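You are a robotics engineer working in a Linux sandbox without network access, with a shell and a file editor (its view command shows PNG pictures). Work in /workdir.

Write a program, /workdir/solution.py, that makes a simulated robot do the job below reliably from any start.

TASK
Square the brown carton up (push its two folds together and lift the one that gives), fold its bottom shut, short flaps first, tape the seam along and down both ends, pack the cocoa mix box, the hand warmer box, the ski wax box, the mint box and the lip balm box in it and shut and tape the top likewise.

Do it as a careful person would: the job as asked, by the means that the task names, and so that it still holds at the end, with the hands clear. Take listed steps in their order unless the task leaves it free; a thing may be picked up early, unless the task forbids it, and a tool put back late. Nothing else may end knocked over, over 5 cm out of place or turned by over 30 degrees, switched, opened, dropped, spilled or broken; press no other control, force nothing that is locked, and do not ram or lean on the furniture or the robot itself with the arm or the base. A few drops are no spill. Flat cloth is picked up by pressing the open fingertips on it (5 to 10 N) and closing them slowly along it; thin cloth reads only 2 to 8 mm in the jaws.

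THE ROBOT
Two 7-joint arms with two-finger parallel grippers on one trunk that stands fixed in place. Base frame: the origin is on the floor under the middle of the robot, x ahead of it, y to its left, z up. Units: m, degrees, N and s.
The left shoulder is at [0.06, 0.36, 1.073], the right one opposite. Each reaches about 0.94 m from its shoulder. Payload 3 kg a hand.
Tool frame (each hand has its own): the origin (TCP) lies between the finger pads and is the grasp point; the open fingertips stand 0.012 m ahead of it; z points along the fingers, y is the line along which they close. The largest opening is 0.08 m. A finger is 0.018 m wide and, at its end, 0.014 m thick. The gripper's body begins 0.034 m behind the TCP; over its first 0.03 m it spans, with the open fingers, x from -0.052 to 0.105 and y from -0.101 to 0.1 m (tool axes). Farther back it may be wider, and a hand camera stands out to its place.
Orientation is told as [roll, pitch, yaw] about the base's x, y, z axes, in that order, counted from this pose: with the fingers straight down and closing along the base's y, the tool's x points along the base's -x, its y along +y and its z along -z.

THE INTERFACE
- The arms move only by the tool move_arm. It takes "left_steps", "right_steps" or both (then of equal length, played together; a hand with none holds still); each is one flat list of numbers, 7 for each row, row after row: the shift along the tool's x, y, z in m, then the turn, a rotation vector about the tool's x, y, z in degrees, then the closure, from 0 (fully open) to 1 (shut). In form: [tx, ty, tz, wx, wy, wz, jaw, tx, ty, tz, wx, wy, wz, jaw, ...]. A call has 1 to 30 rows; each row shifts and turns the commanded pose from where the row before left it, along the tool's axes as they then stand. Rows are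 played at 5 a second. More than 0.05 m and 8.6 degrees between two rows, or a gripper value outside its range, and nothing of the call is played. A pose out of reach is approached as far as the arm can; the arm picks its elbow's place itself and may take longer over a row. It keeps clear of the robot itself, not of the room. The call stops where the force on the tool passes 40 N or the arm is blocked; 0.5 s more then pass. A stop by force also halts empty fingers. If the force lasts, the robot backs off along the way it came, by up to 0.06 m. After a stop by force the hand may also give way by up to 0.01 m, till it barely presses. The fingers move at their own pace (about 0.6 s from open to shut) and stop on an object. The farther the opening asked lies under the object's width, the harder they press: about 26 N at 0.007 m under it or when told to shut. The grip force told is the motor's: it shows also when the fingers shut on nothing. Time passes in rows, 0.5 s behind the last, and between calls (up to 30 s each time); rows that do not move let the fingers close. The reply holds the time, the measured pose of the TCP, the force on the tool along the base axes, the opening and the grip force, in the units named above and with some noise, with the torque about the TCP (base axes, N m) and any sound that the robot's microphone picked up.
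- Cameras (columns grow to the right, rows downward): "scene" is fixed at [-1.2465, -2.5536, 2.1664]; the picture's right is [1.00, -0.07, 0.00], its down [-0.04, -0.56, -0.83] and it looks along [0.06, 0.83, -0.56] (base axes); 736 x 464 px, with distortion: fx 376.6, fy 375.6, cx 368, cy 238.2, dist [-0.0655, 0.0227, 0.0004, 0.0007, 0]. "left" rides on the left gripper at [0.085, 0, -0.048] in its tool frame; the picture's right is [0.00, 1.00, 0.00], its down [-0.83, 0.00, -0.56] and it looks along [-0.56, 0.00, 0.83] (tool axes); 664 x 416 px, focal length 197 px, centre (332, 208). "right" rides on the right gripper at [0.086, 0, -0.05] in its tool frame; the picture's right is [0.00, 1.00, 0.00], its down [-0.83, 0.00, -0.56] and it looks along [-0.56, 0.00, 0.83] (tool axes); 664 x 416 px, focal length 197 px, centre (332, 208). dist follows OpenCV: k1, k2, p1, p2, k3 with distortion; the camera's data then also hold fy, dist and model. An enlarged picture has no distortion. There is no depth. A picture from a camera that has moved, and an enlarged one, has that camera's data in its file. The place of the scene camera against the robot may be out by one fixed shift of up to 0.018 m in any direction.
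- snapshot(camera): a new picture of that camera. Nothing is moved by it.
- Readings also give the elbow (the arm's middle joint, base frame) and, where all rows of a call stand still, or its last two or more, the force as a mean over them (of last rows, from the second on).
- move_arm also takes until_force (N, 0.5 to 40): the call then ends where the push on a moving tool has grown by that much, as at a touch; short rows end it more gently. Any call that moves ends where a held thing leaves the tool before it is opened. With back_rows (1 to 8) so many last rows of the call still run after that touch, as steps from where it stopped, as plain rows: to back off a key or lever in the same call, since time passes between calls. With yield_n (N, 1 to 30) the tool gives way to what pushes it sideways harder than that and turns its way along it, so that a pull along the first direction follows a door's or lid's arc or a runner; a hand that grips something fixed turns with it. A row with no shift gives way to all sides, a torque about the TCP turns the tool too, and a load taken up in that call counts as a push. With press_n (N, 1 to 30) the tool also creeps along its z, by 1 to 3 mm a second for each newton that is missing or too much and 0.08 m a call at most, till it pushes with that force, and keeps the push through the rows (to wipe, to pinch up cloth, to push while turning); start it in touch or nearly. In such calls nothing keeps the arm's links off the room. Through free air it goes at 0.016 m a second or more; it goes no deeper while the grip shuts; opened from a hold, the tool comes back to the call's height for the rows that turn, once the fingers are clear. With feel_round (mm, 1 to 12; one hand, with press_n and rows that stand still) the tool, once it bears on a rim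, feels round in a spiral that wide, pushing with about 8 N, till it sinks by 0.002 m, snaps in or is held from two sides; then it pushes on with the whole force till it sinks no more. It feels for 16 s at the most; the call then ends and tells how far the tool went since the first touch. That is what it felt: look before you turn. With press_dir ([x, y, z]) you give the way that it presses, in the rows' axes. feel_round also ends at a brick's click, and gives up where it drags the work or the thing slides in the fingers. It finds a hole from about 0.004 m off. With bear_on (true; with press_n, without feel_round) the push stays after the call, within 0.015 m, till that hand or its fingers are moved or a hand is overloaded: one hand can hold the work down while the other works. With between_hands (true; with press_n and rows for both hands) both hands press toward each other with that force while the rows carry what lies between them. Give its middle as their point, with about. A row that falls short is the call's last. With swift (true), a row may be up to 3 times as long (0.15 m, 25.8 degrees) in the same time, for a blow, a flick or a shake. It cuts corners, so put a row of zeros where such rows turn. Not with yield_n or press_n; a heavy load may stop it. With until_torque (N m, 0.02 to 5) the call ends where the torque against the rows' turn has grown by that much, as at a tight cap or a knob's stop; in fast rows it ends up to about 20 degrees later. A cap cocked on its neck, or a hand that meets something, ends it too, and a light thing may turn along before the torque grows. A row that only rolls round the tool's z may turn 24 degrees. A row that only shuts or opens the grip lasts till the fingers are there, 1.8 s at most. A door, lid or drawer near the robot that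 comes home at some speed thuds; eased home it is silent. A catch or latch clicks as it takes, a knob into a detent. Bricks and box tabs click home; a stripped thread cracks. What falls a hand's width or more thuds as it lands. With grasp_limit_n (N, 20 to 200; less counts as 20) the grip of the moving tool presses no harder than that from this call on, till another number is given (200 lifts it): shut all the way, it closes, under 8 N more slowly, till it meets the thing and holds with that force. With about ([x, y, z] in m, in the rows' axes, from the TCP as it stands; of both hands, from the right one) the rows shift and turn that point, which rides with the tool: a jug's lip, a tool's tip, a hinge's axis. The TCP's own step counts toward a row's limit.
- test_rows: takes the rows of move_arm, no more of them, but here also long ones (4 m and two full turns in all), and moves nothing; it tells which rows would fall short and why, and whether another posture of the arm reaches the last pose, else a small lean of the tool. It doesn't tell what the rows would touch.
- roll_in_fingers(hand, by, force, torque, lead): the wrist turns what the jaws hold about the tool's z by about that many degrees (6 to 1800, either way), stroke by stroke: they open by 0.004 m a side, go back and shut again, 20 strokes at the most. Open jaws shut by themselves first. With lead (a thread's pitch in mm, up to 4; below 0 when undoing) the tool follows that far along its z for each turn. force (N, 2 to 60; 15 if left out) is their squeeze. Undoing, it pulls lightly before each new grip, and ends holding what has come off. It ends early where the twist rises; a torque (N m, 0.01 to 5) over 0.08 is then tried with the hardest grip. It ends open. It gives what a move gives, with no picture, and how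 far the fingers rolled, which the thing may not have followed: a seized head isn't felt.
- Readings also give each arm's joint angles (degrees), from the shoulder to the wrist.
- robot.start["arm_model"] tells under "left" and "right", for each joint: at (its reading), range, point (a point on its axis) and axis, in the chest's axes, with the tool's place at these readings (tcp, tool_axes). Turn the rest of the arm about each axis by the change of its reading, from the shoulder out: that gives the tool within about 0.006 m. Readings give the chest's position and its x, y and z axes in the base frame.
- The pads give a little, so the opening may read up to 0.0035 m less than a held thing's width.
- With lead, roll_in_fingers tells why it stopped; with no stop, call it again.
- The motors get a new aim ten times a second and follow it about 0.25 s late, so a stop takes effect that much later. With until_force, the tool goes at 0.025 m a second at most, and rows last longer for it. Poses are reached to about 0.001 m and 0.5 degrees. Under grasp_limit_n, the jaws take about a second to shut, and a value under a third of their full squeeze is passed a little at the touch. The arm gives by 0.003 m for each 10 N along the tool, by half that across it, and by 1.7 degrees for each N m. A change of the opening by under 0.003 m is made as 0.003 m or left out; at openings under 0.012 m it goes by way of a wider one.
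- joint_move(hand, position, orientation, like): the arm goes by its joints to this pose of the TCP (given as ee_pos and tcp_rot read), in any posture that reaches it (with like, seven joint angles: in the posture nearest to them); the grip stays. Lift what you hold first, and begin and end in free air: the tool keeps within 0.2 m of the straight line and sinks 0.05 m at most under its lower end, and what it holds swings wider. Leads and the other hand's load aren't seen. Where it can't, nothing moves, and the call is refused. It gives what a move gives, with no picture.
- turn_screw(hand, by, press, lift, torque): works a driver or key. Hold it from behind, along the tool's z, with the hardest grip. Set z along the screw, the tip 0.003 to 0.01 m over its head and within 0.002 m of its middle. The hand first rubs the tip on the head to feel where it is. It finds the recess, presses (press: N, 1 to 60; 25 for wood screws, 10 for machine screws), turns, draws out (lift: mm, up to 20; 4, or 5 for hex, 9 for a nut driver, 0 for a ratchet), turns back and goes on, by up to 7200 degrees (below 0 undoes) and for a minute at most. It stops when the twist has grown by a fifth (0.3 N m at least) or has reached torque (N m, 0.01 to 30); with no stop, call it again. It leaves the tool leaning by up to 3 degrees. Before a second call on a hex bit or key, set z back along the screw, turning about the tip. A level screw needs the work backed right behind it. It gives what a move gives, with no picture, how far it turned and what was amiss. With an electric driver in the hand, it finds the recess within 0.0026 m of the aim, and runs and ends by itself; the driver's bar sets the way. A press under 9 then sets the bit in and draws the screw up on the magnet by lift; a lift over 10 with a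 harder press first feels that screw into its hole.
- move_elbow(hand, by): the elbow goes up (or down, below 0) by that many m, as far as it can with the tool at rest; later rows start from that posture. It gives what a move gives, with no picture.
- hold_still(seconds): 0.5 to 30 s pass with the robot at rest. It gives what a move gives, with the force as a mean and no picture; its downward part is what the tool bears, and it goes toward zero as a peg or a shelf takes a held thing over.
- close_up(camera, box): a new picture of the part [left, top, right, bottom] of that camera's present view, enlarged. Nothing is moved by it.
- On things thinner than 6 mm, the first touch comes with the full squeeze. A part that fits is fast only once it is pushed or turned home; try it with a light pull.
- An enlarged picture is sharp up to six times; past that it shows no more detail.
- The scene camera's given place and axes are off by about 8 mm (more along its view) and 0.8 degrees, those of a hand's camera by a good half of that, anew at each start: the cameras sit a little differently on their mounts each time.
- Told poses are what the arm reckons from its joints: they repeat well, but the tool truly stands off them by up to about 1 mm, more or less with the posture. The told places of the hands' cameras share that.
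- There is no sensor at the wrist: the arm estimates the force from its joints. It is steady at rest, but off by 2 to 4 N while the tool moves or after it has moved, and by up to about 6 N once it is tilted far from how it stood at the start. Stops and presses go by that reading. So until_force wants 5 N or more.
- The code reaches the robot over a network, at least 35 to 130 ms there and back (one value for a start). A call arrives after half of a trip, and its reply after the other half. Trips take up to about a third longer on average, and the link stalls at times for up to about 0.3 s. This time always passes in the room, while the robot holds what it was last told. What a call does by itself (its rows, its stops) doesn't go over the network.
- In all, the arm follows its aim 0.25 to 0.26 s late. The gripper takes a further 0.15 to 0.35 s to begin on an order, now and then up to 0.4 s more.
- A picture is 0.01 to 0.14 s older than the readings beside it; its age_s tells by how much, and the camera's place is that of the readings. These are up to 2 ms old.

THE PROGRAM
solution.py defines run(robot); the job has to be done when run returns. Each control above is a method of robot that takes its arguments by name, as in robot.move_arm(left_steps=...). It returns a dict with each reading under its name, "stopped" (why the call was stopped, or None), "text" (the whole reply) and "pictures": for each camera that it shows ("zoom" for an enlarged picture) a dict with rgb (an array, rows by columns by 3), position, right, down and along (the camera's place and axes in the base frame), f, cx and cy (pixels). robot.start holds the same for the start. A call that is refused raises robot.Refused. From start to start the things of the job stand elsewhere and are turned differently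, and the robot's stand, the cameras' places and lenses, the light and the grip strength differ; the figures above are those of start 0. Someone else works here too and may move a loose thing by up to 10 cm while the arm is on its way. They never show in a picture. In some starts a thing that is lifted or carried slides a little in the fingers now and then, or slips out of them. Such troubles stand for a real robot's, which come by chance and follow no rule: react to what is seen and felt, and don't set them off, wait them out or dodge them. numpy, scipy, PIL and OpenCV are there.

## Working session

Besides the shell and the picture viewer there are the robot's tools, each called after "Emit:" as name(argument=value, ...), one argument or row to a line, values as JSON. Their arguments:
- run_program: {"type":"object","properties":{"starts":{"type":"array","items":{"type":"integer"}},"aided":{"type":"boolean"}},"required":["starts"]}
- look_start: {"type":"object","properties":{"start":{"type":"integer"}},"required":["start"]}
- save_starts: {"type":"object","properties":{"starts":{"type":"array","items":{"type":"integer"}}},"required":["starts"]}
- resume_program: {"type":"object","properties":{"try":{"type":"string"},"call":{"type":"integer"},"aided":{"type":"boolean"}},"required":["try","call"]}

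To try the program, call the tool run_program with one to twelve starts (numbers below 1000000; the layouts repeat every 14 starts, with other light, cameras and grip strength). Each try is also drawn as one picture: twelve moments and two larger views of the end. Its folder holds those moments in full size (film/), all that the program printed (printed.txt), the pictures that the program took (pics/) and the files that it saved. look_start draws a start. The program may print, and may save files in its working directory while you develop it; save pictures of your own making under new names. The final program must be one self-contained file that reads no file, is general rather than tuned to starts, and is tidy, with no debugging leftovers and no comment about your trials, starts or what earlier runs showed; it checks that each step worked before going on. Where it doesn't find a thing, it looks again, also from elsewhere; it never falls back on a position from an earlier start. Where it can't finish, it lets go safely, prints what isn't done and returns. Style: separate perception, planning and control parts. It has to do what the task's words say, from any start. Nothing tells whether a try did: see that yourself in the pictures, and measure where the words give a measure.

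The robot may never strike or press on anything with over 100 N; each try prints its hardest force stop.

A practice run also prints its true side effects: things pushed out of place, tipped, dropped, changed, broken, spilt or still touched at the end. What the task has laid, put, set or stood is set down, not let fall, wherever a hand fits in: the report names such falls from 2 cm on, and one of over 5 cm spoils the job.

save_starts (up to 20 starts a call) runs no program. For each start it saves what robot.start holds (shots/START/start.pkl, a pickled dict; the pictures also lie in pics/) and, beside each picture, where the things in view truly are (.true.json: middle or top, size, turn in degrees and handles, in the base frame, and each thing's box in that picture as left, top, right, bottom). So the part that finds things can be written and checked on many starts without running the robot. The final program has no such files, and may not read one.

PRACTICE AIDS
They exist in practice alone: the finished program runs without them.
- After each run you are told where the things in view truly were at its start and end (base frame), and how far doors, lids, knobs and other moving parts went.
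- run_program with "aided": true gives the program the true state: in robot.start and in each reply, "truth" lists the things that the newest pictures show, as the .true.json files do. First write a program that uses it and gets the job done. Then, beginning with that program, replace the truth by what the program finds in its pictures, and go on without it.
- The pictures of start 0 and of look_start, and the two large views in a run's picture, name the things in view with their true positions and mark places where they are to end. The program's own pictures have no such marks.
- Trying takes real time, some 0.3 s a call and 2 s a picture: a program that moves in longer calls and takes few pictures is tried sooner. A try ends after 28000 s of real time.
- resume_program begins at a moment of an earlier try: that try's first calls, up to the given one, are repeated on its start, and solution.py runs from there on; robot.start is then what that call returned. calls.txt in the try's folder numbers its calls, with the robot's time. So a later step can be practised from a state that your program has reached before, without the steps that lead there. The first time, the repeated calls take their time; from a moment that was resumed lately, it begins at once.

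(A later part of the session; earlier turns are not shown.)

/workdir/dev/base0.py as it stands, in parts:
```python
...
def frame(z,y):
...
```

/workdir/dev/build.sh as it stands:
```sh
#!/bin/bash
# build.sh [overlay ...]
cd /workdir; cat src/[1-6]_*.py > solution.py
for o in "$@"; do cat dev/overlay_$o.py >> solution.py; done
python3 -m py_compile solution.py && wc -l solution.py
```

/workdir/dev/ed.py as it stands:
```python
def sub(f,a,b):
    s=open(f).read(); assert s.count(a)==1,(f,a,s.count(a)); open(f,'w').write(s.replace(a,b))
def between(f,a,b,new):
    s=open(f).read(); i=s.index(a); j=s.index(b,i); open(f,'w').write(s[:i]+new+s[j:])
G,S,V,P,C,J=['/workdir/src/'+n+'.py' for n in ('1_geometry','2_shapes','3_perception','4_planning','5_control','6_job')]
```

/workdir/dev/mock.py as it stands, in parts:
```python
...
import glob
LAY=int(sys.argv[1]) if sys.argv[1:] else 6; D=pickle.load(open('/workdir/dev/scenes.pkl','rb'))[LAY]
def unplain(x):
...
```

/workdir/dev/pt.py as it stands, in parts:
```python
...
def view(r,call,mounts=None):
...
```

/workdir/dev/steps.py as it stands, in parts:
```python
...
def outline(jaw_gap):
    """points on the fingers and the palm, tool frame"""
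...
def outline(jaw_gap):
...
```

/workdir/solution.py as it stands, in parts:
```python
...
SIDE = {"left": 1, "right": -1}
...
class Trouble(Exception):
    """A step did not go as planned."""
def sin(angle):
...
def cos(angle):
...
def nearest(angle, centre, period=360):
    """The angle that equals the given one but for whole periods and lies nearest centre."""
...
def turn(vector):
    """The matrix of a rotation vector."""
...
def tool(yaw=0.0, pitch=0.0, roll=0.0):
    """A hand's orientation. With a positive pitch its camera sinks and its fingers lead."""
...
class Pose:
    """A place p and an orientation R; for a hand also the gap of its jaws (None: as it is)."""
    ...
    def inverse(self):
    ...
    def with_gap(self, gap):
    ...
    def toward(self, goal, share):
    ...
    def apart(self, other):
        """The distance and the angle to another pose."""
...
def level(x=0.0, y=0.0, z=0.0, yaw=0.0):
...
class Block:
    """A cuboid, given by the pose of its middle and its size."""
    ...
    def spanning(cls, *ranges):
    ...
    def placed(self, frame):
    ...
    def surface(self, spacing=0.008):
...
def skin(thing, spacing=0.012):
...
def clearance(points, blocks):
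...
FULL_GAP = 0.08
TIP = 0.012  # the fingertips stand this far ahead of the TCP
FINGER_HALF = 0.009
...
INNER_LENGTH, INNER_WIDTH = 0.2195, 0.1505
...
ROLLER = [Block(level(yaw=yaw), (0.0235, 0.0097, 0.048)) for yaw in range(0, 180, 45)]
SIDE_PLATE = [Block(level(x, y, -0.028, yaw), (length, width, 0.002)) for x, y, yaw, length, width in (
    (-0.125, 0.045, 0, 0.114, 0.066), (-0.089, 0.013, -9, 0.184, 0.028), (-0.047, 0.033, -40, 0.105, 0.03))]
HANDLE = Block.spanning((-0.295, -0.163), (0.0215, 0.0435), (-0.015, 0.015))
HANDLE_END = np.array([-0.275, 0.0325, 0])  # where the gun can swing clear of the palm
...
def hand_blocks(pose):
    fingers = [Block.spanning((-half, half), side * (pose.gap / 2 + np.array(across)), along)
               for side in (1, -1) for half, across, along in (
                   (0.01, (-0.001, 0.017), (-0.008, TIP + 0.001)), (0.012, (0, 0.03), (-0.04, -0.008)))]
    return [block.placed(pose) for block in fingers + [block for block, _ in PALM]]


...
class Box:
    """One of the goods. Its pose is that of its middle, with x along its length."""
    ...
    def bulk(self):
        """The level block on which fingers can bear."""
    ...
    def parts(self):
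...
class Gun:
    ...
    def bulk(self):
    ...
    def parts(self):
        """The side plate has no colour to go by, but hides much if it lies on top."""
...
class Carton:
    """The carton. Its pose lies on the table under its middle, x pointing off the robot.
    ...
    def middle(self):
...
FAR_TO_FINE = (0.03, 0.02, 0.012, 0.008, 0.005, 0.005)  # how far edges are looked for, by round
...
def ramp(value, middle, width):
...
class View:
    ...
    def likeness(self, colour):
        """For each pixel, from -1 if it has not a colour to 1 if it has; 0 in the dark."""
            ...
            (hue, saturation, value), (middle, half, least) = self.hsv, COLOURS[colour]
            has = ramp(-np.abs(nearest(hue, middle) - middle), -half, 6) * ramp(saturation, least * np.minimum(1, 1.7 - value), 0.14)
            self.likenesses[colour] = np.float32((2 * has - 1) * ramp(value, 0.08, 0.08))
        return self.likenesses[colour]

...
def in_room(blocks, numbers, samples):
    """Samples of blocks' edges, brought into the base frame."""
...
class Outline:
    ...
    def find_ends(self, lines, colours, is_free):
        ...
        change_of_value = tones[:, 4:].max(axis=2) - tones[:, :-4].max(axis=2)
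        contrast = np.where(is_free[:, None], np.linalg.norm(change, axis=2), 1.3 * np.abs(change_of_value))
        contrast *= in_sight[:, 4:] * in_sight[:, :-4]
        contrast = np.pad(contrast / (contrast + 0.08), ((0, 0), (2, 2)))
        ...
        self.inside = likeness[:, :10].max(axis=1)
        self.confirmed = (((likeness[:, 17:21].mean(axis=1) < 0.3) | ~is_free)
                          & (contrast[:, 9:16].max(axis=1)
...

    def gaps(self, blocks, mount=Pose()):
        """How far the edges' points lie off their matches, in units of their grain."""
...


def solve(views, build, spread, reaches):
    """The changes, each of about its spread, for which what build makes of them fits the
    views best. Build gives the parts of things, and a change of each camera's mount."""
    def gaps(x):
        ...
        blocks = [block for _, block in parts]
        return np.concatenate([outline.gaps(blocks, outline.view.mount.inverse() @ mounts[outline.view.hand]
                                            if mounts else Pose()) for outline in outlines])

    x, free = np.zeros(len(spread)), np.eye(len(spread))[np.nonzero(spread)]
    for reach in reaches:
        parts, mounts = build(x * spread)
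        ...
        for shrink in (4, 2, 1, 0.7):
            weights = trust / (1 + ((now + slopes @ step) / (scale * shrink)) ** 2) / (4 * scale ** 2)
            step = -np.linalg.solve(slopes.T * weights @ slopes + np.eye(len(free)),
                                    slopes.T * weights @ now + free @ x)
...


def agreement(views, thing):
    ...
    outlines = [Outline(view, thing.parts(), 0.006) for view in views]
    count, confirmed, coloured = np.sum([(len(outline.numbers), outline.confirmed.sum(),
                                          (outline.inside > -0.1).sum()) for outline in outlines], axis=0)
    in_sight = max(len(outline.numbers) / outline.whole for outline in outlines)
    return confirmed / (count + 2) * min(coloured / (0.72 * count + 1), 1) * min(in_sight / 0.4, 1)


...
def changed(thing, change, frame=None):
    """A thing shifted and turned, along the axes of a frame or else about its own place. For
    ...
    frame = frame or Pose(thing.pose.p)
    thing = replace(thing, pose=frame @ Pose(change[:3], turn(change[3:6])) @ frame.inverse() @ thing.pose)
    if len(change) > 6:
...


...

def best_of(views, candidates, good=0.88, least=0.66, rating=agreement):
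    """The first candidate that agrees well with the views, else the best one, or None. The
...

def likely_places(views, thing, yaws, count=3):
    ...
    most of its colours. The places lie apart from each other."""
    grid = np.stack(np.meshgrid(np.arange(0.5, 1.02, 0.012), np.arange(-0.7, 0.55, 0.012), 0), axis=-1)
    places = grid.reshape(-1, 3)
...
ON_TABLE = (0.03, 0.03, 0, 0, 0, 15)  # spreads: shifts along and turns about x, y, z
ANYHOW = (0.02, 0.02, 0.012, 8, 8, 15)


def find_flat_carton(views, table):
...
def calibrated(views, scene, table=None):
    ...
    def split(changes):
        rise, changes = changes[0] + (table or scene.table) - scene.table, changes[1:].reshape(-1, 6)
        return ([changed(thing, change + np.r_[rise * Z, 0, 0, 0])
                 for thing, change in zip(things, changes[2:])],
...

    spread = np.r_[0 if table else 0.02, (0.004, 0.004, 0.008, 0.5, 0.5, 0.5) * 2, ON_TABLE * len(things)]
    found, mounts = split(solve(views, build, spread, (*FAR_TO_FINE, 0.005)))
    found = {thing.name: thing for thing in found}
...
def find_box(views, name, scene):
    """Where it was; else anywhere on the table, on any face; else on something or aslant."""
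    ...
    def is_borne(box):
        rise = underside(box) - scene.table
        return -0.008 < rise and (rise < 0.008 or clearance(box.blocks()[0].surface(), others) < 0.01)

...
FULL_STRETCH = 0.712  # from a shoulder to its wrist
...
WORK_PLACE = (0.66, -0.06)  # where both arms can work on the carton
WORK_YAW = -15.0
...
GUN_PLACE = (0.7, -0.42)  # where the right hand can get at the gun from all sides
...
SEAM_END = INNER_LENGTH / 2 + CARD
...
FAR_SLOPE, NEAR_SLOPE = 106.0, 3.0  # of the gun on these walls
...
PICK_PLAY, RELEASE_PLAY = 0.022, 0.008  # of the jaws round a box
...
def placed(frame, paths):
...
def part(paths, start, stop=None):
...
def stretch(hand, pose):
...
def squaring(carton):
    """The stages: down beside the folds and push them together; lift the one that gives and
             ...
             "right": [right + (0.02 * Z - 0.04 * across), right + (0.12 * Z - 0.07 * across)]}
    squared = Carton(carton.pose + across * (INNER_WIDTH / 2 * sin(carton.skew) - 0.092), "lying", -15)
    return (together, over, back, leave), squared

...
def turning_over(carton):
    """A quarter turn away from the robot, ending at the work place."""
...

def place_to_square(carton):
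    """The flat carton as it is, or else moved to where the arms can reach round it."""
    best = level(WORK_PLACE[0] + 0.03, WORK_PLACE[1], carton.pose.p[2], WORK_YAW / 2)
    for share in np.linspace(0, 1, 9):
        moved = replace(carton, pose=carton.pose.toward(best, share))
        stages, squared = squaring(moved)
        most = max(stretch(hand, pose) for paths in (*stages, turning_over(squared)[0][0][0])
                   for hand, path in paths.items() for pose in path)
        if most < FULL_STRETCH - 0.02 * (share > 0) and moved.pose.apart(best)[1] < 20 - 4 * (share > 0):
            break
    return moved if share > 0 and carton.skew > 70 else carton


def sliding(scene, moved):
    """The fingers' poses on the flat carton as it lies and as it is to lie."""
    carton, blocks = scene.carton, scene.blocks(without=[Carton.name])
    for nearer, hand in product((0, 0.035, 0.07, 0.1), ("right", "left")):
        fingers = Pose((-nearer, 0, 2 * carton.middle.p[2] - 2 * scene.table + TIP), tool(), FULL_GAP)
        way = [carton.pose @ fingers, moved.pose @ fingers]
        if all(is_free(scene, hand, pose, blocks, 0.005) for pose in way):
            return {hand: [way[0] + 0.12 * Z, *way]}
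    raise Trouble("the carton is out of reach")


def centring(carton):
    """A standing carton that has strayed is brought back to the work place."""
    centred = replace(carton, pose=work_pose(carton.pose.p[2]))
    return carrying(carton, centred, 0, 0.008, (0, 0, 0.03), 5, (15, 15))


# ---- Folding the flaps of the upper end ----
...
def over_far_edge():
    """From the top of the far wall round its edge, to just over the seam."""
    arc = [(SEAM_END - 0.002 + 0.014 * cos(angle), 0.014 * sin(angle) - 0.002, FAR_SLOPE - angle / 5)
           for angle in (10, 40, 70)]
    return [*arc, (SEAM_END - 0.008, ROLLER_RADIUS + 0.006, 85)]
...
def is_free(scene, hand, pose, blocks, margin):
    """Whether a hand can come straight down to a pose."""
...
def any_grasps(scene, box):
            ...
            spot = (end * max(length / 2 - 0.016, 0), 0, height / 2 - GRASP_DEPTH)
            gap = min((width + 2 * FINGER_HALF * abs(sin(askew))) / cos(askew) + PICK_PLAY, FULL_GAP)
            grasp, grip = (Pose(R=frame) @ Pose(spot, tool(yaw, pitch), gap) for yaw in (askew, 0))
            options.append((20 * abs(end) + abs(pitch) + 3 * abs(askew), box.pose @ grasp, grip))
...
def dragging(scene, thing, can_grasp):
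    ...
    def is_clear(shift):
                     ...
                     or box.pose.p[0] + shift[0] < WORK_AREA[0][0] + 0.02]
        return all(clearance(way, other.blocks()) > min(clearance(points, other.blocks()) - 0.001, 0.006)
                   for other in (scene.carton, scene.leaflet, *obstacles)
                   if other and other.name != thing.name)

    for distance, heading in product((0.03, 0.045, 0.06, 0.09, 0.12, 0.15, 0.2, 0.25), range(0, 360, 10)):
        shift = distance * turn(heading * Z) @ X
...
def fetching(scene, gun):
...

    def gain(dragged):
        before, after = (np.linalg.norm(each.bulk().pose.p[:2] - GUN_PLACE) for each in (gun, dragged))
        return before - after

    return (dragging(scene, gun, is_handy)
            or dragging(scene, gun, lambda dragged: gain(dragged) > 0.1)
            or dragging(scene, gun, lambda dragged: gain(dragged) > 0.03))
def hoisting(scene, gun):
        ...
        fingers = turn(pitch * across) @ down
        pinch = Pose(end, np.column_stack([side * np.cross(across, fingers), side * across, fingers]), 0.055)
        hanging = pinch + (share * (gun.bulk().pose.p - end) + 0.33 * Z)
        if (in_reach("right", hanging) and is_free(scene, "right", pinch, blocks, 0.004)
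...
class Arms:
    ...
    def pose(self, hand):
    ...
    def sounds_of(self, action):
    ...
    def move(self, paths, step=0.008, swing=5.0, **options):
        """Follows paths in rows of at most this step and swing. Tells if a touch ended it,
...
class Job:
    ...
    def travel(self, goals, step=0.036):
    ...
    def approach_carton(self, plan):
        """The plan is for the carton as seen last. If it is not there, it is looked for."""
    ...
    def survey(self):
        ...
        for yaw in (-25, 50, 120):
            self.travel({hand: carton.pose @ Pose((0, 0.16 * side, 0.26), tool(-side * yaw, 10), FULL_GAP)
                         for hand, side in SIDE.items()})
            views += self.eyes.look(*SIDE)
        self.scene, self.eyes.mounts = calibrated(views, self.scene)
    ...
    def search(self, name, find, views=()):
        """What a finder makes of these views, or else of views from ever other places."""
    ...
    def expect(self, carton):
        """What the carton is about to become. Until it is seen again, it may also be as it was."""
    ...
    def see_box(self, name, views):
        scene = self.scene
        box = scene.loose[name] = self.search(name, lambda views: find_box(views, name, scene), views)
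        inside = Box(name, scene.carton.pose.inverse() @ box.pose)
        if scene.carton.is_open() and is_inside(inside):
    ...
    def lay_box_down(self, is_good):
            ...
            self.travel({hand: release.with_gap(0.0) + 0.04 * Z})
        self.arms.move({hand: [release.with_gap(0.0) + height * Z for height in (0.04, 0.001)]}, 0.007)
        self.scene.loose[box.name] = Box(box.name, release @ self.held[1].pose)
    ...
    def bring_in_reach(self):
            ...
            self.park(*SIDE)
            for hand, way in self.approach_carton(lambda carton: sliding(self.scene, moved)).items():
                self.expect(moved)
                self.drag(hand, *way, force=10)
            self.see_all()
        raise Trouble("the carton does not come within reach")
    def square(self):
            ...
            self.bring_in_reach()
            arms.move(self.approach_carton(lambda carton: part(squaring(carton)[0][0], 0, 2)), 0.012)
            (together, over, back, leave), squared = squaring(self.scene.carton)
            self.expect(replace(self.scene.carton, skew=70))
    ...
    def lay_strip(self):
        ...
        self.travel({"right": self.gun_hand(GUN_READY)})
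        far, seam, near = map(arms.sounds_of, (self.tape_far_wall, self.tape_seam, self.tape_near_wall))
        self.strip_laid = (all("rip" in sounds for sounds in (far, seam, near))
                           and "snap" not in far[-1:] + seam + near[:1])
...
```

```bash
cd /workdir; cp -r src bak/src_13b; cat > /tmp/e.py <<'E'
import sys; sys.path.insert(0,'/workdir/dev')
from ed import *
between(S,'SIDE_PLATE = ','HANDLE = ','''SIDE_PLATE = [Block(level(-0.125, 0.045, -0.028), (0.114, 0.066, 0.002)),
              Block(level(-0.089, 0.013, -0.028, -9), (0.184, 0.028, 0.002)),
              Block(level(-0.047, 0.033, -0.028, -40), (0.105, 0.03, 0.002))]
''')
between(S,'''    fingers = [Block.spanning((-half''','''    return [block.placed(pose) for block in fingers''','''    tip, root = (0.01, (-0.001, 0.017), (-0.008, TIP + 0.001)), (0.012, (0, 0.03), (-0.04, -0.008))
    fingers = [Block.spanning((-half, half), side * (pose.gap / 2 + np.array(across)), along)
               for side in (1, -1) for half, across, along in (tip, root)]
''')
sub(V,'''            has = ramp(-np.abs(nearest(hue, middle) - middle), -half, 6) * ramp(saturation, least * np.minimum(1, 1.7 - value), 0.14)
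''','''            has = (ramp(-np.abs(nearest(hue, middle) - middle), -half, 6)
                   * ramp(saturation, least * np.minimum(1, 1.7 - value), 0.14))
''')
sub(V,'np.linalg.norm(change, axis=2), 1.3 *','np.linalg.norm(change, axis=2),\n                            1.3 *')
between(V,'        self.confirmed = (((likeness','        outer = ','''        to_beat = np.maximum(0.3 + 0.15 * is_free, contrast[:, 18:].max(axis=1) - 0.1)
        self.confirmed = (((likeness[:, 17:21].mean(axis=1) < 0.3) | ~is_free)
                          & (contrast[:, 9:16].max(axis=1) > to_beat))
''')
between(V,'    def gaps(self, blocks, mount','def solve','''    def gaps(self, blocks, mounts):
        """How far the edges' points lie off their matches, in units of their grain."""
        camera = self.view.told @ (mounts[self.view.hand] if mounts else self.view.mount)
        points = camera.inverse() @ in_room(blocks, self.numbers, self.samples)[0]
        return (points * self.planes).sum(axis=1) / self.grain


''')
between(V,'        return np.concatenate([outline.gaps(','\n    x, free =','''        return np.concatenate([outline.gaps(blocks, mounts) for outline in outlines])
''')
sub(V,'''Build gives the parts of things, and a change of each camera's mount."""''','''Build gives the parts of things, and the cameras' mounts if they change."""''')
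sub(V,'''            weights = trust / (1 + ((now + slopes @ step) / (scale * shrink)) ** 2) / (4 * scale ** 2)
''','''            weights = trust / 4 / (scale ** 2 + ((now + slopes @ step) / shrink) ** 2)
''')
between(V,'    count, confirmed, coloured = ','    in_sight = max(len','''    count = sum(len(outline.numbers) for outline in outlines)
    confirmed = sum(outline.confirmed.sum() for outline in outlines)
    coloured = sum((outline.inside > -0.1).sum() for outline in outlines)
''')
between(V,'    thing = replace(thing, pose=frame @','def best_of','''    pose = frame @ Pose(change[:3], turn(change[3:6])) @ frame.inverse() @ thing.pose
    if len(change) == 6:
        return replace(thing, pose=pose)
    return replace(thing, pose=pose, skew=thing.skew + change[6],
                   flaps=thing.flaps + np.pad(change[7:], (0, 4)))


def fitted(views, thing, spread, reaches=FAR_TO_FINE, frame=None):
    def build(change):
        return changed(thing, change, frame).parts(), None

    return changed(thing, solve(views, build, np.array(spread), reaches), frame)


''')
between(V,'    grid = np.stack(np.meshgrid(np.arange(0.5, 1.02','    base = ','''    grid = np.meshgrid(np.arange(0.5, 1.02, 0.012), np.arange(-0.7, 0.55, 0.012), 0)
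    places = np.stack(grid, axis=-1).reshape(-1, 3)
''')
sub(V,'''        rise, changes = changes[0] + (table or scene.table) - scene.table, changes[1:].reshape(-1, 6)
''','''        rise = changes[0] + (table or scene.table) - scene.table
        changes = changes[1:].reshape(-1, 6)
''')
sub(V,'''    spread = np.r_[0 if table else 0.02, (0.004, 0.004, 0.008, 0.5, 0.5, 0.5) * 2, ON_TABLE * len(things)]
''','''    spread = np.r_[0 if table else 0.02, ON_MOUNT * 2, ON_TABLE * len(things)]
''')
sub(V,'''ANYHOW = (0.02, 0.02, 0.012, 8, 8, 15)
''','''ANYHOW = (0.02, 0.02, 0.012, 8, 8, 15)
ON_MOUNT = (0.004, 0.004, 0.008, 0.5, 0.5, 0.5)
''')
sub(V,'clearance(box.blocks()[0].surface(), others) < 0.01)','clearance(skin(box, 0.008), others) < 0.01)')
sub(P,'''    squared = Carton(carton.pose + across * (INNER_WIDTH / 2 * sin(carton.skew) - 0.092), "lying", -15)
    return (together, over, back, leave), squared''','''    place = carton.pose + across * (INNER_WIDTH / 2 * sin(carton.skew) - 0.092)
    return (together, over, back, leave), Carton(place, "lying", -15)''')
between(P,'def place_to_square','def centring','''def place_to_square(carton):
    """The flat carton as it is, or else moved to where the arms can well reach round it."""
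    best = level(WORK_PLACE[0] + 0.03, WORK_PLACE[1], carton.pose.p[2], WORK_YAW / 2)

    def is_handy(moved, most_stretch, most_turn):
        stages, squared = squaring(moved)
        stages = [*stages, *(paths for paths, _ in turning_over(squared)[0])]
        return moved.pose.apart(best)[1] < most_turn and all(
            stretch(hand, pose) < most_stretch
            for paths in stages for hand, path in paths.items() for pose in path)

    if carton.skew < 70 or is_handy(carton, FULL_STRETCH, 20):
        return carton
    places = [replace(carton, pose=carton.pose.toward(best, k / 8)) for k in range(1, 9)]
    return next((moved for moved in places if is_handy(moved, FULL_STRETCH - 0.02, 16)), places[-1])


def sliding(scene, moved):
    """A hand's poses over the flat carton, on it as it lies, and on it as it is to lie."""
    carton, blocks = scene.carton, scene.blocks(without=[Carton.name])
    height = 2 * (carton.middle.p[2] - scene.table)
    for nearer, hand in product((0, 0.035, 0.07, 0.1), ("right", "left")):
        fingers = Pose((-nearer, 0, height + TIP), tool(), FULL_GAP)
        way = [carton.pose @ fingers, moved.pose @ fingers]
        if all(is_free(scene, hand, pose, blocks, 0.005) for pose in way):
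            return {hand: [way[0] + 0.12 * Z, *way]}
    raise Trouble("the carton is out of reach")


''')
sub(P,'''    arc = [(SEAM_END - 0.002 + 0.014 * cos(angle), 0.014 * sin(angle) - 0.002, FAR_SLOPE - angle / 5)
           for angle''','''    arc = [(SEAM_END - 0.002 + 0.014 * cos(angle), 0.014 * sin(angle) - 0.002,
            FAR_SLOPE - angle / 5) for angle''')
sub(P,'''            gap = min((width + 2 * FINGER_HALF * abs(sin(askew))) / cos(askew) + PICK_PLAY, FULL_GAP)
''','''            span = (width + 2 * FINGER_HALF * abs(sin(askew))) / cos(askew)
            gap = min(span + PICK_PLAY, FULL_GAP)
''')
sub(P,'''other.blocks()) > min(clearance(points''','''other.blocks())
                   > min(clearance(points''')
sub(P,'''    for distance, heading in product((0.03, 0.045, 0.06, 0.09, 0.12, 0.15, 0.2, 0.25), range(0, 360, 10)):''','''    distances = (0.03, 0.045, 0.06, 0.09, 0.12, 0.15, 0.2, 0.25)
    for distance, heading in product(distances, range(0, 360, 10)):''')
between(P,'    def gain(dragged):','\n    return (dragging','''    def gain(dragged):
        before, after = (each.bulk().pose.p[:2] - GUN_PLACE for each in (gun, dragged))
        return np.linalg.norm(before) - np.linalg.norm(after)
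''')
sub(P,'''        pinch = Pose(end, np.column_stack([side * np.cross(across, fingers), side * across, fingers]), 0.055)
''','''        axes = np.column_stack([side * np.cross(across, fingers), side * across, fingers])
        pinch = Pose(end, axes, 0.055)
''')
sub(J,'''            self.travel({hand: carton.pose @ Pose((0, 0.16 * side, 0.26), tool(-side * yaw, 10), FULL_GAP)
                         for hand, side in SIDE.items()})
''','''            above = {hand: Pose((0, 0.16 * side, 0.26), tool(-side * yaw, 10), FULL_GAP)
                     for hand, side in SIDE.items()}
            self.travel({hand: carton.pose @ pose for hand, pose in above.items()})
''')
sub(J,'''        box = scene.loose[name] = self.search(name, lambda views: find_box(views, name, scene), views)
        inside = Box(name, scene.carton.pose.inverse() @ box.pose)''','''        scene.loose[name] = self.search(name, lambda views: find_box(views, name, scene), views)
        inside = Box(name, scene.carton.pose.inverse() @ scene.loose[name].pose)''')
sub(J,'''        self.arms.move({hand: [release.with_gap(0.0) + height * Z for height in (0.04, 0.001)]}, 0.007)''','''        self.arms.move({hand: [release.with_gap(0.0) + up * Z for up in (0.04, 0.001)]}, 0.007)''')
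sub(J,'''            for hand, way in self.approach_carton(lambda carton: sliding(self.scene, moved)).items():
                self.expect(moved)
                self.drag(hand, *way, force=10)
''','''            (hand, way), = self.approach_carton(lambda carton: sliding(self.scene, moved)).items()
            self.expect(moved)
            self.drag(hand, *way, force=10)
''')
sub(J,'''            arms.move(self.approach_carton(lambda carton: part(squaring(carton)[0][0], 0, 2)), 0.012)
''','''            beside = self.approach_carton(lambda carton: part(squaring(carton)[0][0], 0, 2))
            arms.move(beside, 0.012)
''')
sub(J,'''        far, seam, near = map(arms.sounds_of, (self.tape_far_wall, self.tape_seam, self.tape_near_wall))
''','''        far, seam, near = [arms.sounds_of(stroke)
                           for stroke in (self.tape_far_wall, self.tape_seam, self.tape_near_wall)]
''')
E
python3 /tmp/e.py; awk 'length>100 {print FILENAME":"FNR": "$0}' src/*.py; dev/build.sh; python3 -m pyflakes solution.py 2>&1 | head; dev/build.sh log check; python3 dev/mock.py 0 | tail -2 | cut -c1-200; cd dev; python3 r.py carton,box,gun,held,there 70_21 | tail -4
```

```text
2353 solution.py
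python3.13: No module named pyflakes
2504 solution.py
END call 396 t 0.0 real 16 cpu 17
mock done 0 drag:rig take:lip take:min take:ski {'drag': 12, 'take_box': 11, 'take_hold': 11}
70_21 [196] 1 gun 3.0,2.9,-0.5 yaw0.5 ag0.79 0.0s False
70_21 [266] 1 held 1.8,1.4,-3.8 yaw-0.1 ag0.80 0.1s False
70_21 [359, 360] 2 carton -0.9,-0.5,0.0 yaw0.2 skew0.4 fl[1, 1, -8, -5] ag0.72 5.5s [90. 90. 82. 85.]
72 cases 3 off 17s ag [0.71 0.72 0.74 0.74 0.75 0.76 0.76 0.78 0.78 0.79 0.8  0.8 ]
```

Emit:
run_program(
  starts=[15,16,17,18,19,20],
  aided=true,
)

```text
start 15: the program ran to its end; ended at 989 s after 434 calls; force stops 0; side effects: cocoa mix box was let fall 2 cm into its place; ski wax box was let fall 2 cm into its place; picture: runs/075_start15/film.png
truly, at the start (base frame, m): brown carton middle [0.713, -0.087, 0.742], turned -101.0 degrees; cocoa mix box middle [0.849, 0.264, 0.758], turned -6.0 degrees; brown carton inside top [0.669, -0.079, 0.818], turned -101.0 degrees; hand warmer box middle [0.692, 0.3, 0.758], turned -97.0 degrees; ski wax box middle [0.732, 0.169, 0.754], turned -167.0 degrees; mint box middle [0.666, -0.411, 0.752], turned -19.0 degrees; lip balm box middle [0.867, -0.255, 0.751], turned 98.0 degrees; brown carton back bottom flap middle [0.597, -0.218, 0.751], turned to 0.0 degrees (shut 90.0, open 0.0); brown carton back wall middle [0.685, -0.234, 0.751], turned to 178.0 degrees (shut 90.0, open 0.0); brown carton back top flap middle [0.772, -0.251, 0.751], turned to 0.0 degrees (shut 90.0, open 0.0); brown carton left bottom flap middle [0.636, -0.037, 0.748], turned to 0.0 degrees (shut 90.0, open 0.0); brown carton front bottom flap middle [0.625, -0.07, 0.742], turned to 0.0 degrees (shut 90.0, open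 0.0); brown carton left wall middle [0.719, -0.052, 0.748], turned to 2.0 degrees (shut 90.0, open 0.0); brown carton front top flap middle [0.8, -0.103, 0.742], turned to 0.0 degrees (shut 90.0, open 0.0); brown carton left top flap middle [0.803, -0.068, 0.748], turned to 0.0 degrees (shut 90.0, open 0.0); red tape gun middle [0.8, -0.545, 0.769], turned 3.0 degrees
truly, at the end (base frame, m): brown carton middle [0.687, 0.02, 0.792], turned -9.0 degrees; brown carton front top flap middle [0.681, -0.018, 0.843], turned to 90.3 degrees (shut 90.0, open 0.0); brown carton back top flap middle [0.669, -0.094, 0.843], turned to 90.2 degrees (shut 90.0, open 0.0); brown carton left top flap middle [0.602, -0.045, 0.839], turned to 90.0 degrees (shut 90.0, open 0.0); brown carton back wall middle [0.663, -0.132, 0.792], turned to 90.0 degrees (shut 90.0, open 0.0); brown carton left wall middle [0.564, -0.039, 0.792], turned to 90.0 degrees (shut 90.0, open 0.0); red tape gun middle [0.802, -0.543, 0.769], turned 4.0 degrees
truly, parts that move: brown carton back bottom flap turns from 90 (shut) to 0 (open) degrees: 0 at the start, -123.7 to 90.3 on the way, 90 at the end; brown carton back wall turns from 90 (shut) to 0 (open) degrees: 178 at the start, 45 to 178 on the way, 90 at the end; brown carton back top flap turns from 90 (shut) to 0 (open) degrees: 0 at the start, -122.5 to 90.3 on the way, 90.2 at the end; brown carton left bottom flap turns from 90 (shut) to 0 (open) degrees: 0 at the start, 0 to 102.6 on the way, 89.7 at the end; brown carton front bottom flap turns from 90 (shut) to 0 (open) degrees: 0 at the start, -121.9 to 90.5 on the way, 90 at the end; brown carton left wall turns from 90 (shut) to 0 (open) degrees: 2 at the start, 2 to 135 on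 the way, 90 at the end; brown carton front top flap turns from 90 (shut) to 0 (open) degrees: 0 at the start, -124.2 to 90.5 on the way, 90.3 at the end; brown carton left top flap turns from 90 (shut) to 0 (open) degrees: 0 at the start, 0 to 102.5 on the way, 90 at the end

start 16: the program ran to its end; ended at 946 s after 418 calls; force stops 0; side effects: cocoa mix box was let fall 2 cm into its place; ski wax box was let fall 3 cm into its place; picture: runs/075_start16/film.png
truly, at the start (base frame, m): brown carton middle [0.739, -0.003, 0.742], turned -94.0 degrees; cocoa mix box middle [0.808, 0.173, 0.758], turned 16.0 degrees; brown carton inside top [0.694, 0.0, 0.818], turned -94.0 degrees; hand warmer box middle [0.797, 0.358, 0.758], turned 83.0 degrees; ski wax box middle [0.679, 0.273, 0.754], turned 168.0 degrees; mint box middle [0.651, -0.326, 0.752], turned 24.0 degrees; lip balm box middle [0.773, -0.325, 0.751], turned 139.0 degrees; brown carton back bottom flap middle [0.64, -0.147, 0.751], turned to 0.0 degrees (shut 90.0, open 0.0); brown carton back wall middle [0.729, -0.153, 0.751], turned to 178.0 degrees (shut 90.0, open 0.0); brown carton front bottom flap middle [0.65, 0.003, 0.742], turned to 0.0 degrees (shut 90.0, open 0.0); brown carton back top flap middle [0.818, -0.159, 0.751], turned to 0.0 degrees (shut 90.0, open 0.0); brown carton left bottom flap middle [0.656, 0.037, 0.748], turned to 0.0 degrees (shut 90.0, open 0.0); brown carton left wall middle [0.741, 0.032, 0.748], turned to 2.0 degrees (shut 90.0, open 0.0); brown carton front top flap middle [0.827, -0.009, 0.742], turned to 0.0 degrees (shut 90.0, open 0.0)
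truly, at the end (base frame, m): brown carton middle [0.683, 0.016, 0.792], turned -14.0 degrees; brown carton back top flap middle [0.66, -0.097, 0.843], turned to 90.2 degrees (shut 90.0, open 0.0); brown carton front top flap middle [0.674, -0.021, 0.843], turned to 90.3 degrees (shut 90.0, open 0.0); brown carton left top flap middle [0.596, -0.039, 0.839], turned to 90.0 degrees (shut 90.0, open 0.0); brown carton back wall middle [0.65, -0.134, 0.792], turned to 92.2 degrees (shut 90.0, open 0.0); brown carton left wall middle [0.558, -0.031, 0.792], turned to 87.8 degrees (shut 90.0, open 0.0); red tape gun middle [0.836, -0.471, 0.769], turned -11.0 degrees; brown carton right top flap middle [0.738, -0.079, 0.839], turned to 90.0 degrees (shut 90.0, open 0.0)
truly, parts that move: brown carton back bottom flap turns from 90 (shut) to 0 (open) degrees: 0 at the start, -123.1 to 90.3 on the way, 90 at the end; brown carton back wall turns from 90 (shut) to 0 (open) degrees: 178 at the start, 45 to 178 on the way, 92.2 at the end; brown carton front bottom flap turns from 90 (shut) to 0 (open) degrees: 0 at the start, -123 to 90.4 on the way, 90 at the end; brown carton back top flap turns from 90 (shut) to 0 (open) degrees: 0 at the start, -123.9 to 90.3 on the way, 90.2 at the end; brown carton left bottom flap turns from 90 (shut) to 0 (open) degrees: 0 at the start, 0 to 104.5 on the way, 89.7 at the end; brown carton left wall turns from 90 (shut) to 0 (open) degrees: 2 at the start, 2 to 135 on the way, 87.8 at the end; brown carton front top flap turns from 90 (shut) to 0 (open) degrees: 0 at the start, -121.4 to 90.4 on the way, 90.3 at the end; brown carton left top flap turns from 90 (shut) to 0 (open) degrees: 0 at the start, 0 to 102.5 on the way, 90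 at the end

start 17: the program ran to its end; ended at 753 s after 346 calls; force stops 0; side effects: parcel gun on the floor; picture: runs/075_start17/film.png
truly, at the start (base frame, m): brown carton middle [0.679, 0.067, 0.742], turned -81.0 degrees; cocoa mix box middle [0.898, 0.119, 0.758], turned 177.0 degrees; brown carton inside top [0.635, 0.06, 0.818], turned -81.0 degrees; hand warmer box middle [0.858, 0.254, 0.758], turned 3.0 degrees; ski wax box middle [0.712, 0.27, 0.754], turned 112.0 degrees; mint box middle [0.772, -0.265, 0.752], turned 131.0 degrees; lip balm box middle [0.588, -0.274, 0.751], turned -33.0 degrees; brown carton back bottom flap middle [0.615, -0.095, 0.751], turned to 0.0 degrees (shut 90.0, open 0.0); brown carton back wall middle [0.703, -0.081, 0.751], turned to 178.0 degrees (shut 90.0, open 0.0); red tape gun middle [0.743, -0.401, 0.769], turned 2.0 degrees; brown carton left bottom flap middle [0.59, 0.088, 0.748], turned to 0.0 degrees (shut 90.0, open 0.0); brown carton left wall middle [0.673, 0.102, 0.748], turned to 2.0 degrees (shut 90.0, open 0.0); brown carton back top flap middle [0.791, -0.066, 0.751], turned to 0.0 degrees (shut 90.0, open 0.0); brown carton front bottom flap middle [0.591, 0.053, 0.742], turned to 0.0 degrees (shut 90.0, open 0.0); brown carton left top flap middle [0.757, 0.116, 0.748], turned to 0.0 degrees (shut 90.0, open 0.0)
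truly, at the end (base frame, m): brown carton middle [0.682, 0.01, 0.866], turned 166.0 degrees; cocoa mix box middle [0.814, 0.324, 0.758], turned 180.0 degrees; hand warmer box middle [0.858, 0.254, 0.758], turned 3.0 degrees; ski wax box middle [0.712, 0.27, 0.754], turned 112.0 degrees; mint box middle [0.665, -0.511, 0.752], turned -87.0 degrees; lip balm box middle [0.592, -0.276, 0.751], turned 89.0 degrees; brown carton front bottom flap middle [0.677, -0.013, 0.947], turned to 39.6 degrees (shut 90.0, open 0.0); brown carton back bottom flap middle [0.651, -0.115, 0.947], turned to 39.6 degrees (shut 90.0, open 0.0); brown carton left bottom flap middle [0.735, -0.082, 0.916], turned to 85.9 degrees (shut 90.0, open 0.0); brown carton back wall middle [0.645, -0.139, 0.866], turned to 90.1 degrees (shut 90.0, open 0.0); brown carton left wall middle [0.772, -0.092, 0.866], turned to 89.9 degrees (shut 90.0, open 0.0); brown carton right bottom flap middle [0.592, -0.046, 0.916], turned to 85.9 degrees (shut 90.0, open 0.0); brown carton front top flap middle [0.682, 0.01, 0.778], turned to 0.8 degrees (shut 90.0, open 0.0); brown carton left top flap middle [0.772, -0.092, 0.782], turned to 0.0 degrees (shut 90.0, open 0.0); brown carton back top flap middle [0.645, -0.138, 0.778], turned to 1.4 degrees (shut 90.0, open 0.0); brown carton right wall middle [0.555, -0.037, 0.866], turned to 89.9 degrees (shut 90.0, open 0.0)
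truly, parts that move: brown carton back bottom flap turns from 90 (shut) to 0 (open) degrees: 0 at the start, -120.8 to 90.3 on the way, 39.6 at the end; brown carton back wall turns from 90 (shut) to 0 (open) degrees: 178 at the start, 45 to 178 on the way, 90.1 at the end; brown carton left bottom flap turns from 90 (shut) to 0 (open) degrees: 0 at the start, 0 to 100.8 on the way, 85.9 at the end; brown carton left wall turns from 90 (shut) to 0 (open) degrees: 2 at the start, 2 to 135 on the way, 89.9 at the end; brown carton back top flap turns from 90 (shut) to 0 (open) degrees: 0 at the start, -2.5 to 4.2 on the way, 1.4 at the end; brown carton front bottom flap turns from 90 (shut) to 0 (open) degrees: 0 at the start, -123.7 to 90.5 on the way, 39.6 at the end; brown carton left top flap turns from 90 (shut) to 0 (open) degrees: 0 at the start, 0 to 0 on the way, 0 at the end; brown carton front top flap turns from 90 (shut) to 0 (open) degrees: 0 at the start, -1.1 to 0.8 on the way, 0.8 at the end
Trying to tape the bottom: stopped in row 21 (right hand): the held thing left the tool; the commanded pose is now the measured one.
Trying to tape the bottom: the tape gun is not seen.
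Trying to tape the bottom: the tape gun is not seen.
Trying to tape the bottom: the tape gun is not seen.
Trying to tape the bottom: the tape gun is not seen.
Trying to let go: the tape gun is not seen.
Trying to let go: the tape gun is not seen.
Trying to let go: the tape gun is not seen.
Trying to let go: the tape gun is not seen.
Trying to let go: the tape gun is not seen.
Not done: tape the bottom; put the tape gun back from the bottom; tip the carton on its end; stand the carton upright; make room for packing; spread the long top flaps; pack the cocoa mix box; pack the hand warmer box; pack the ski wax box; pack the mint box; pack the lip balm box; fold the short top flaps; fold the long top flaps; tape the top; put the tape gun back from the top.

start 18: the program ran to its end; ended at 973 s after 434 calls; force stops 0; side effects: cocoa mix box was let fall 2 cm into its place; ski wax box was let fall 2 cm into its place; picture: runs/075_start18/film.png
truly, at the start (base frame, m): cocoa mix box middle [0.884, 0.185, 0.758], turned 113.0 degrees; brown carton inside top [0.677, -0.023, 0.818], turned -102.0 degrees; hand warmer box middle [0.758, 0.17, 0.758], turned -166.0 degrees; ski wax box middle [0.665, 0.261, 0.754], turned -163.0 degrees; mint box middle [0.653, -0.345, 0.752], turned 127.0 degrees; lip balm box middle [0.859, -0.377, 0.751], turned 153.0 degrees; brown carton back bottom flap middle [0.603, -0.161, 0.751], turned to 0.0 degrees (shut 90.0, open 0.0); brown carton left bottom flap middle [0.644, 0.019, 0.748], turned to 0.0 degrees (shut 90.0, open 0.0); brown carton front bottom flap middle [0.633, -0.014, 0.742], turned to 0.0 degrees (shut 90.0, open 0.0); brown carton back wall middle [0.69, -0.179, 0.751], turned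 to 178.0 degrees (shut 90.0, open 0.0); brown carton left wall middle [0.727, 0.002, 0.748], turned to 2.0 degrees (shut 90.0, open 0.0); brown carton back top flap middle [0.777, -0.197, 0.751], turned to 0.0 degrees (shut 90.0, open 0.0); brown carton left top flap middle [0.811, -0.015, 0.748], turned to 0.0 degrees (shut 90.0, open 0.0); brown carton front top flap middle [0.807, -0.051, 0.742], turned to 0.0 degrees (shut 90.0, open 0.0)
truly, at the end (base frame, m): brown carton middle [0.68, 0.012, 0.792], turned -15.0 degrees; brown carton back top flap middle [0.651, -0.1, 0.843], turned to 90.3 degrees (shut 90.0, open 0.0); brown carton back wall middle [0.641, -0.136, 0.792], turned to 90.1 degrees (shut 90.0, open 0.0); brown carton front top flap middle [0.67, -0.025, 0.843], turned to 90.3 degrees (shut 90.0, open 0.0); brown carton left top flap middle [0.589, -0.043, 0.839], turned to 90.0 degrees (shut 90.0, open 0.0); brown carton left wall middle [0.552, -0.034, 0.792], turned to 89.9 degrees (shut 90.0, open 0.0); red tape gun middle [0.79, -0.534, 0.769], turned -13.0 degrees; brown carton right top flap middle [0.732, -0.081, 0.839], turned to 90.0 degrees (shut 90.0, open 0.0)
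truly, parts that move: brown carton back bottom flap turns from 90 (shut) to 0 (open) degrees: 0 at the start, -131.5 to 90.3 on the way, 90 at the end; brown carton left bottom flap turns from 90 (shut) to 0 (open) degrees: 0 at the start, 0 to 102.7 on the way, 89.7 at the end; brown carton front bottom flap turns from 90 (shut) to 0 (open) degrees: 0 at the start, -117.1 to 90.5 on the way, 90 at the end; brown carton back wall turns from 90 (shut) to 0 (open) degrees: 178 at the start, 45 to 178 on the way, 90.1 at the end; brown carton left wall turns from 90 (shut) to 0 (open) degrees: 2 at the start, 2 to 135 on the way, 89.9 at the end; brown carton back top flap turns from 90 (shut) to 0 (open) degrees: 0 at the start, -127.8 to 90.3 on the way, 90.3 at the end; brown carton left top flap turns from 90 (shut) to 0 (open) degrees: 0 at the start, 0 to 102.5 on the way, 90 at the end; brown carton front top flap turns from 90 (shut) to 0 (open) degrees: 0 at the start, -117.8 to 90.5 on the way, 90.3 at the end
Trying to pack the cocoa mix box: the cocoa mix box cannot be handled where it lies.

start 19: the program ran to its end; ended at 913 s after 403 calls; force stops 0; side effects: ski wax box was let fall 2 cm into its place; picture: runs/075_start19/film.png
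truly, at the start (base frame, m): cocoa mix box middle [0.803, 0.141, 0.758], turned 126.0 degrees; brown carton inside top [0.678, -0.047, 0.818], turned -89.0 degrees; hand warmer box middle [0.748, 0.326, 0.758], turned 120.0 degrees; ski wax box middle [0.673, 0.177, 0.754], turned -122.0 degrees; mint box middle [0.762, -0.386, 0.752], turned -169.0 degrees; lip balm box middle [0.857, -0.359, 0.751], turned 71.0 degrees; brown carton back bottom flap middle [0.637, -0.198, 0.751], turned to 0.0 degrees (shut 90.0, open 0.0); brown carton back wall middle [0.726, -0.196, 0.751], turned to 178.0 degrees (shut 90.0, open 0.0); brown carton front bottom flap middle [0.634, -0.048, 0.742], turned to 0.0 degrees (shut 90.0, open 0.0); brown carton back top flap middle [0.814, -0.194, 0.751], turned to 0.0 degrees (shut 90.0, open 0.0); red tape gun middle [0.712, -0.542, 0.769], turned 4.0 degrees; brown carton left bottom flap middle [0.637, -0.013, 0.748], turned to 0.0 degrees (shut 90.0, open 0.0); brown carton left wall middle [0.722, -0.011, 0.748], turned to 2.0 degrees (shut 90.0, open 0.0); brown carton front top flap middle [0.811, -0.044, 0.742], turned to 0.0 degrees (shut 90.0, open 0.0); brown carton left top flap middle [0.807, -0.009, 0.748], turned to 0.0 degrees (shut 90.0, open 0.0)
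truly, at the end (base frame, m): brown carton middle [0.676, 0.015, 0.792], turned -15.0 degrees; red tape gun middle [0.713, -0.539, 0.769], turned 5.0 degrees; brown carton back top flap middle [0.646, -0.096, 0.843], turned to 90.3 degrees (shut 90.0, open 0.0); brown carton front top flap middle [0.666, -0.021, 0.843], turned to 90.3 degrees (shut 90.0, open 0.0); brown carton back wall middle [0.636, -0.133, 0.792], turned to 90.0 degrees (shut 90.0, open 0.0); brown carton left top flap middle [0.585, -0.04, 0.839], turned to 90.0 degrees (shut 90.0, open 0.0); brown carton left wall middle [0.548, -0.03, 0.792], turned to 90.0 degrees (shut 90.0, open 0.0); brown carton right top flap middle [0.727, -0.078, 0.839], turned to 90.0 degrees (shut 90.0, open 0.0)
truly, parts that move: brown carton back bottom flap turns from 90 (shut) to 0 (open) degrees: 0 at the start, -125.2 to 90.3 on the way, 90 at the end; brown carton back wall turns from 90 (shut) to 0 (open) degrees: 178 at the start, 45 to 178 on the way, 90 at the end; brown carton front bottom flap turns from 90 (shut) to 0 (open) degrees: 0 at the start, -121.5 to 90.5 on the way, 90 at the end; brown carton back top flap turns from 90 (shut) to 0 (open) degrees: 0 at the start, -123.3 to 90.3 on the way, 90.3 at the end; brown carton left bottom flap turns from 90 (shut) to 0 (open) degrees: 0 at the start, 0 to 102.6 on the way, 89.7 at the end; brown carton left wall turns from 90 (shut) to 0 (open) degrees: 2 at the start, 2 to 135 on the way, 90 at the end; brown carton front top flap turns from 90 (shut) to 0 (open) degrees: 0 at the start, -121.6 to 90.5 on the way, 90.3 at the end; brown carton left top flap turns from 90 (shut) to 0 (open) degrees: 0 at the start, 0 to 102.5 on the way, 90 at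 the end

start 20: the program ran to its end; ended at 912 s after 404 calls; force stops 0; side effects: cocoa mix box was let fall 2 cm into its place; picture: runs/075_start20/film.png
truly, at the start (base frame, m): cocoa mix box middle [0.863, 0.242, 0.758], turned 4.0 degrees; brown carton inside top [0.669, 0.093, 0.818], turned -106.0 degrees; hand warmer box middle [0.725, 0.287, 0.758], turned 5.0 degrees; ski wax box middle [0.594, 0.288, 0.754], turned 97.0 degrees; mint box middle [0.751, -0.291, 0.752], turned 48.0 degrees; lip balm box middle [0.892, -0.194, 0.751], turned -94.0 degrees; brown carton right bottom flap middle [0.579, -0.074, 0.744], turned to -0.0 degrees (shut 90.0, open 0.0); brown carton back wall middle [0.67, -0.064, 0.751], turned to 178.0 degrees (shut 90.0, open 0.0); brown carton back bottom flap middle [0.585, -0.039, 0.751], turned to 0.0 degrees (shut 90.0, open 0.0); brown carton back top flap middle [0.756, -0.089, 0.751], turned to 0.0 degrees (shut 90.0, open 0.0); red tape gun middle [0.711, -0.431, 0.769], turned 5.0 degrees; brown carton left bottom flap middle [0.641, 0.138, 0.748], turned to 0.0 degrees (shut 90.0, open 0.0); brown carton front bottom flap middle [0.627, 0.105, 0.742], turned to 0.0 degrees (shut 90.0, open 0.0); brown carton front top flap middle [0.798, 0.055, 0.742], turned to 0.0 degrees (shut 90.0, open 0.0); brown carton left wall middle [0.722, 0.114, 0.748], turned to 2.0 degrees (shut 90.0, open 0.0); brown carton left top flap middle [0.804, 0.09, 0.748], turned to 0.0 degrees (shut 90.0, open 0.0)
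truly, at the end (base frame, m): brown carton middle [0.688, 0.014, 0.792], turned -14.0 degrees; red tape gun middle [0.713, -0.431, 0.769], turned 2.0 degrees; brown carton back top flap middle [0.66, -0.098, 0.843], turned to 90.3 degrees (shut 90.0, open 0.0); brown carton back wall middle [0.651, -0.135, 0.792], turned to 90.1 degrees (shut 90.0, open 0.0); brown carton front top flap middle [0.678, -0.023, 0.843], turned to 90.3 degrees (shut 90.0, open 0.0); brown carton left top flap middle [0.598, -0.043, 0.839], turned to 90.0 degrees (shut 90.0, open 0.0); brown carton left wall middle [0.561, -0.034, 0.792], turned to 89.9 degrees (shut 90.0, open 0.0); brown carton right top flap middle [0.741, -0.078, 0.839], turned to 90.0 degrees (shut 90.0, open 0.0)
truly, parts that move: brown carton right bottom flap turns from 90 (shut) to 0 (open) degrees: -0 at the start, -0 to 103.6 on the way, 89.7 at the end; brown carton back wall turns from 90 (shut) to 0 (open) degrees: 178 at the start, 45 to 178 on the way, 90.1 at the end; brown carton back bottom flap turns from 90 (shut) to 0 (open) degrees: 0 at the start, -124.2 to 90.3 on the way, 90 at the end; brown carton back top flap turns from 90 (shut) to 0 (open) degrees: 0 at the start, -123.1 to 90.3 on the way, 90.3 at the end; brown carton left bottom flap turns from 90 (shut) to 0 (open) degrees: 0 at the start, 0 to 101.1 on the way, 89.7 at the end; brown carton front bottom flap turns from 90 (shut) to 0 (open) degrees: 0 at the start, -123 to 90.4 on the way, 90 at the end; brown carton front top flap turns from 90 (shut) to 0 (open) degrees: 0 at the start, -123.4 to 90.5 on the way, 90.3 at the end; brown carton left wall turns from 90 (shut) to 0 (open) degrees: 2 at the start, 2 to 135 on the way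, 89.9 at the end
```

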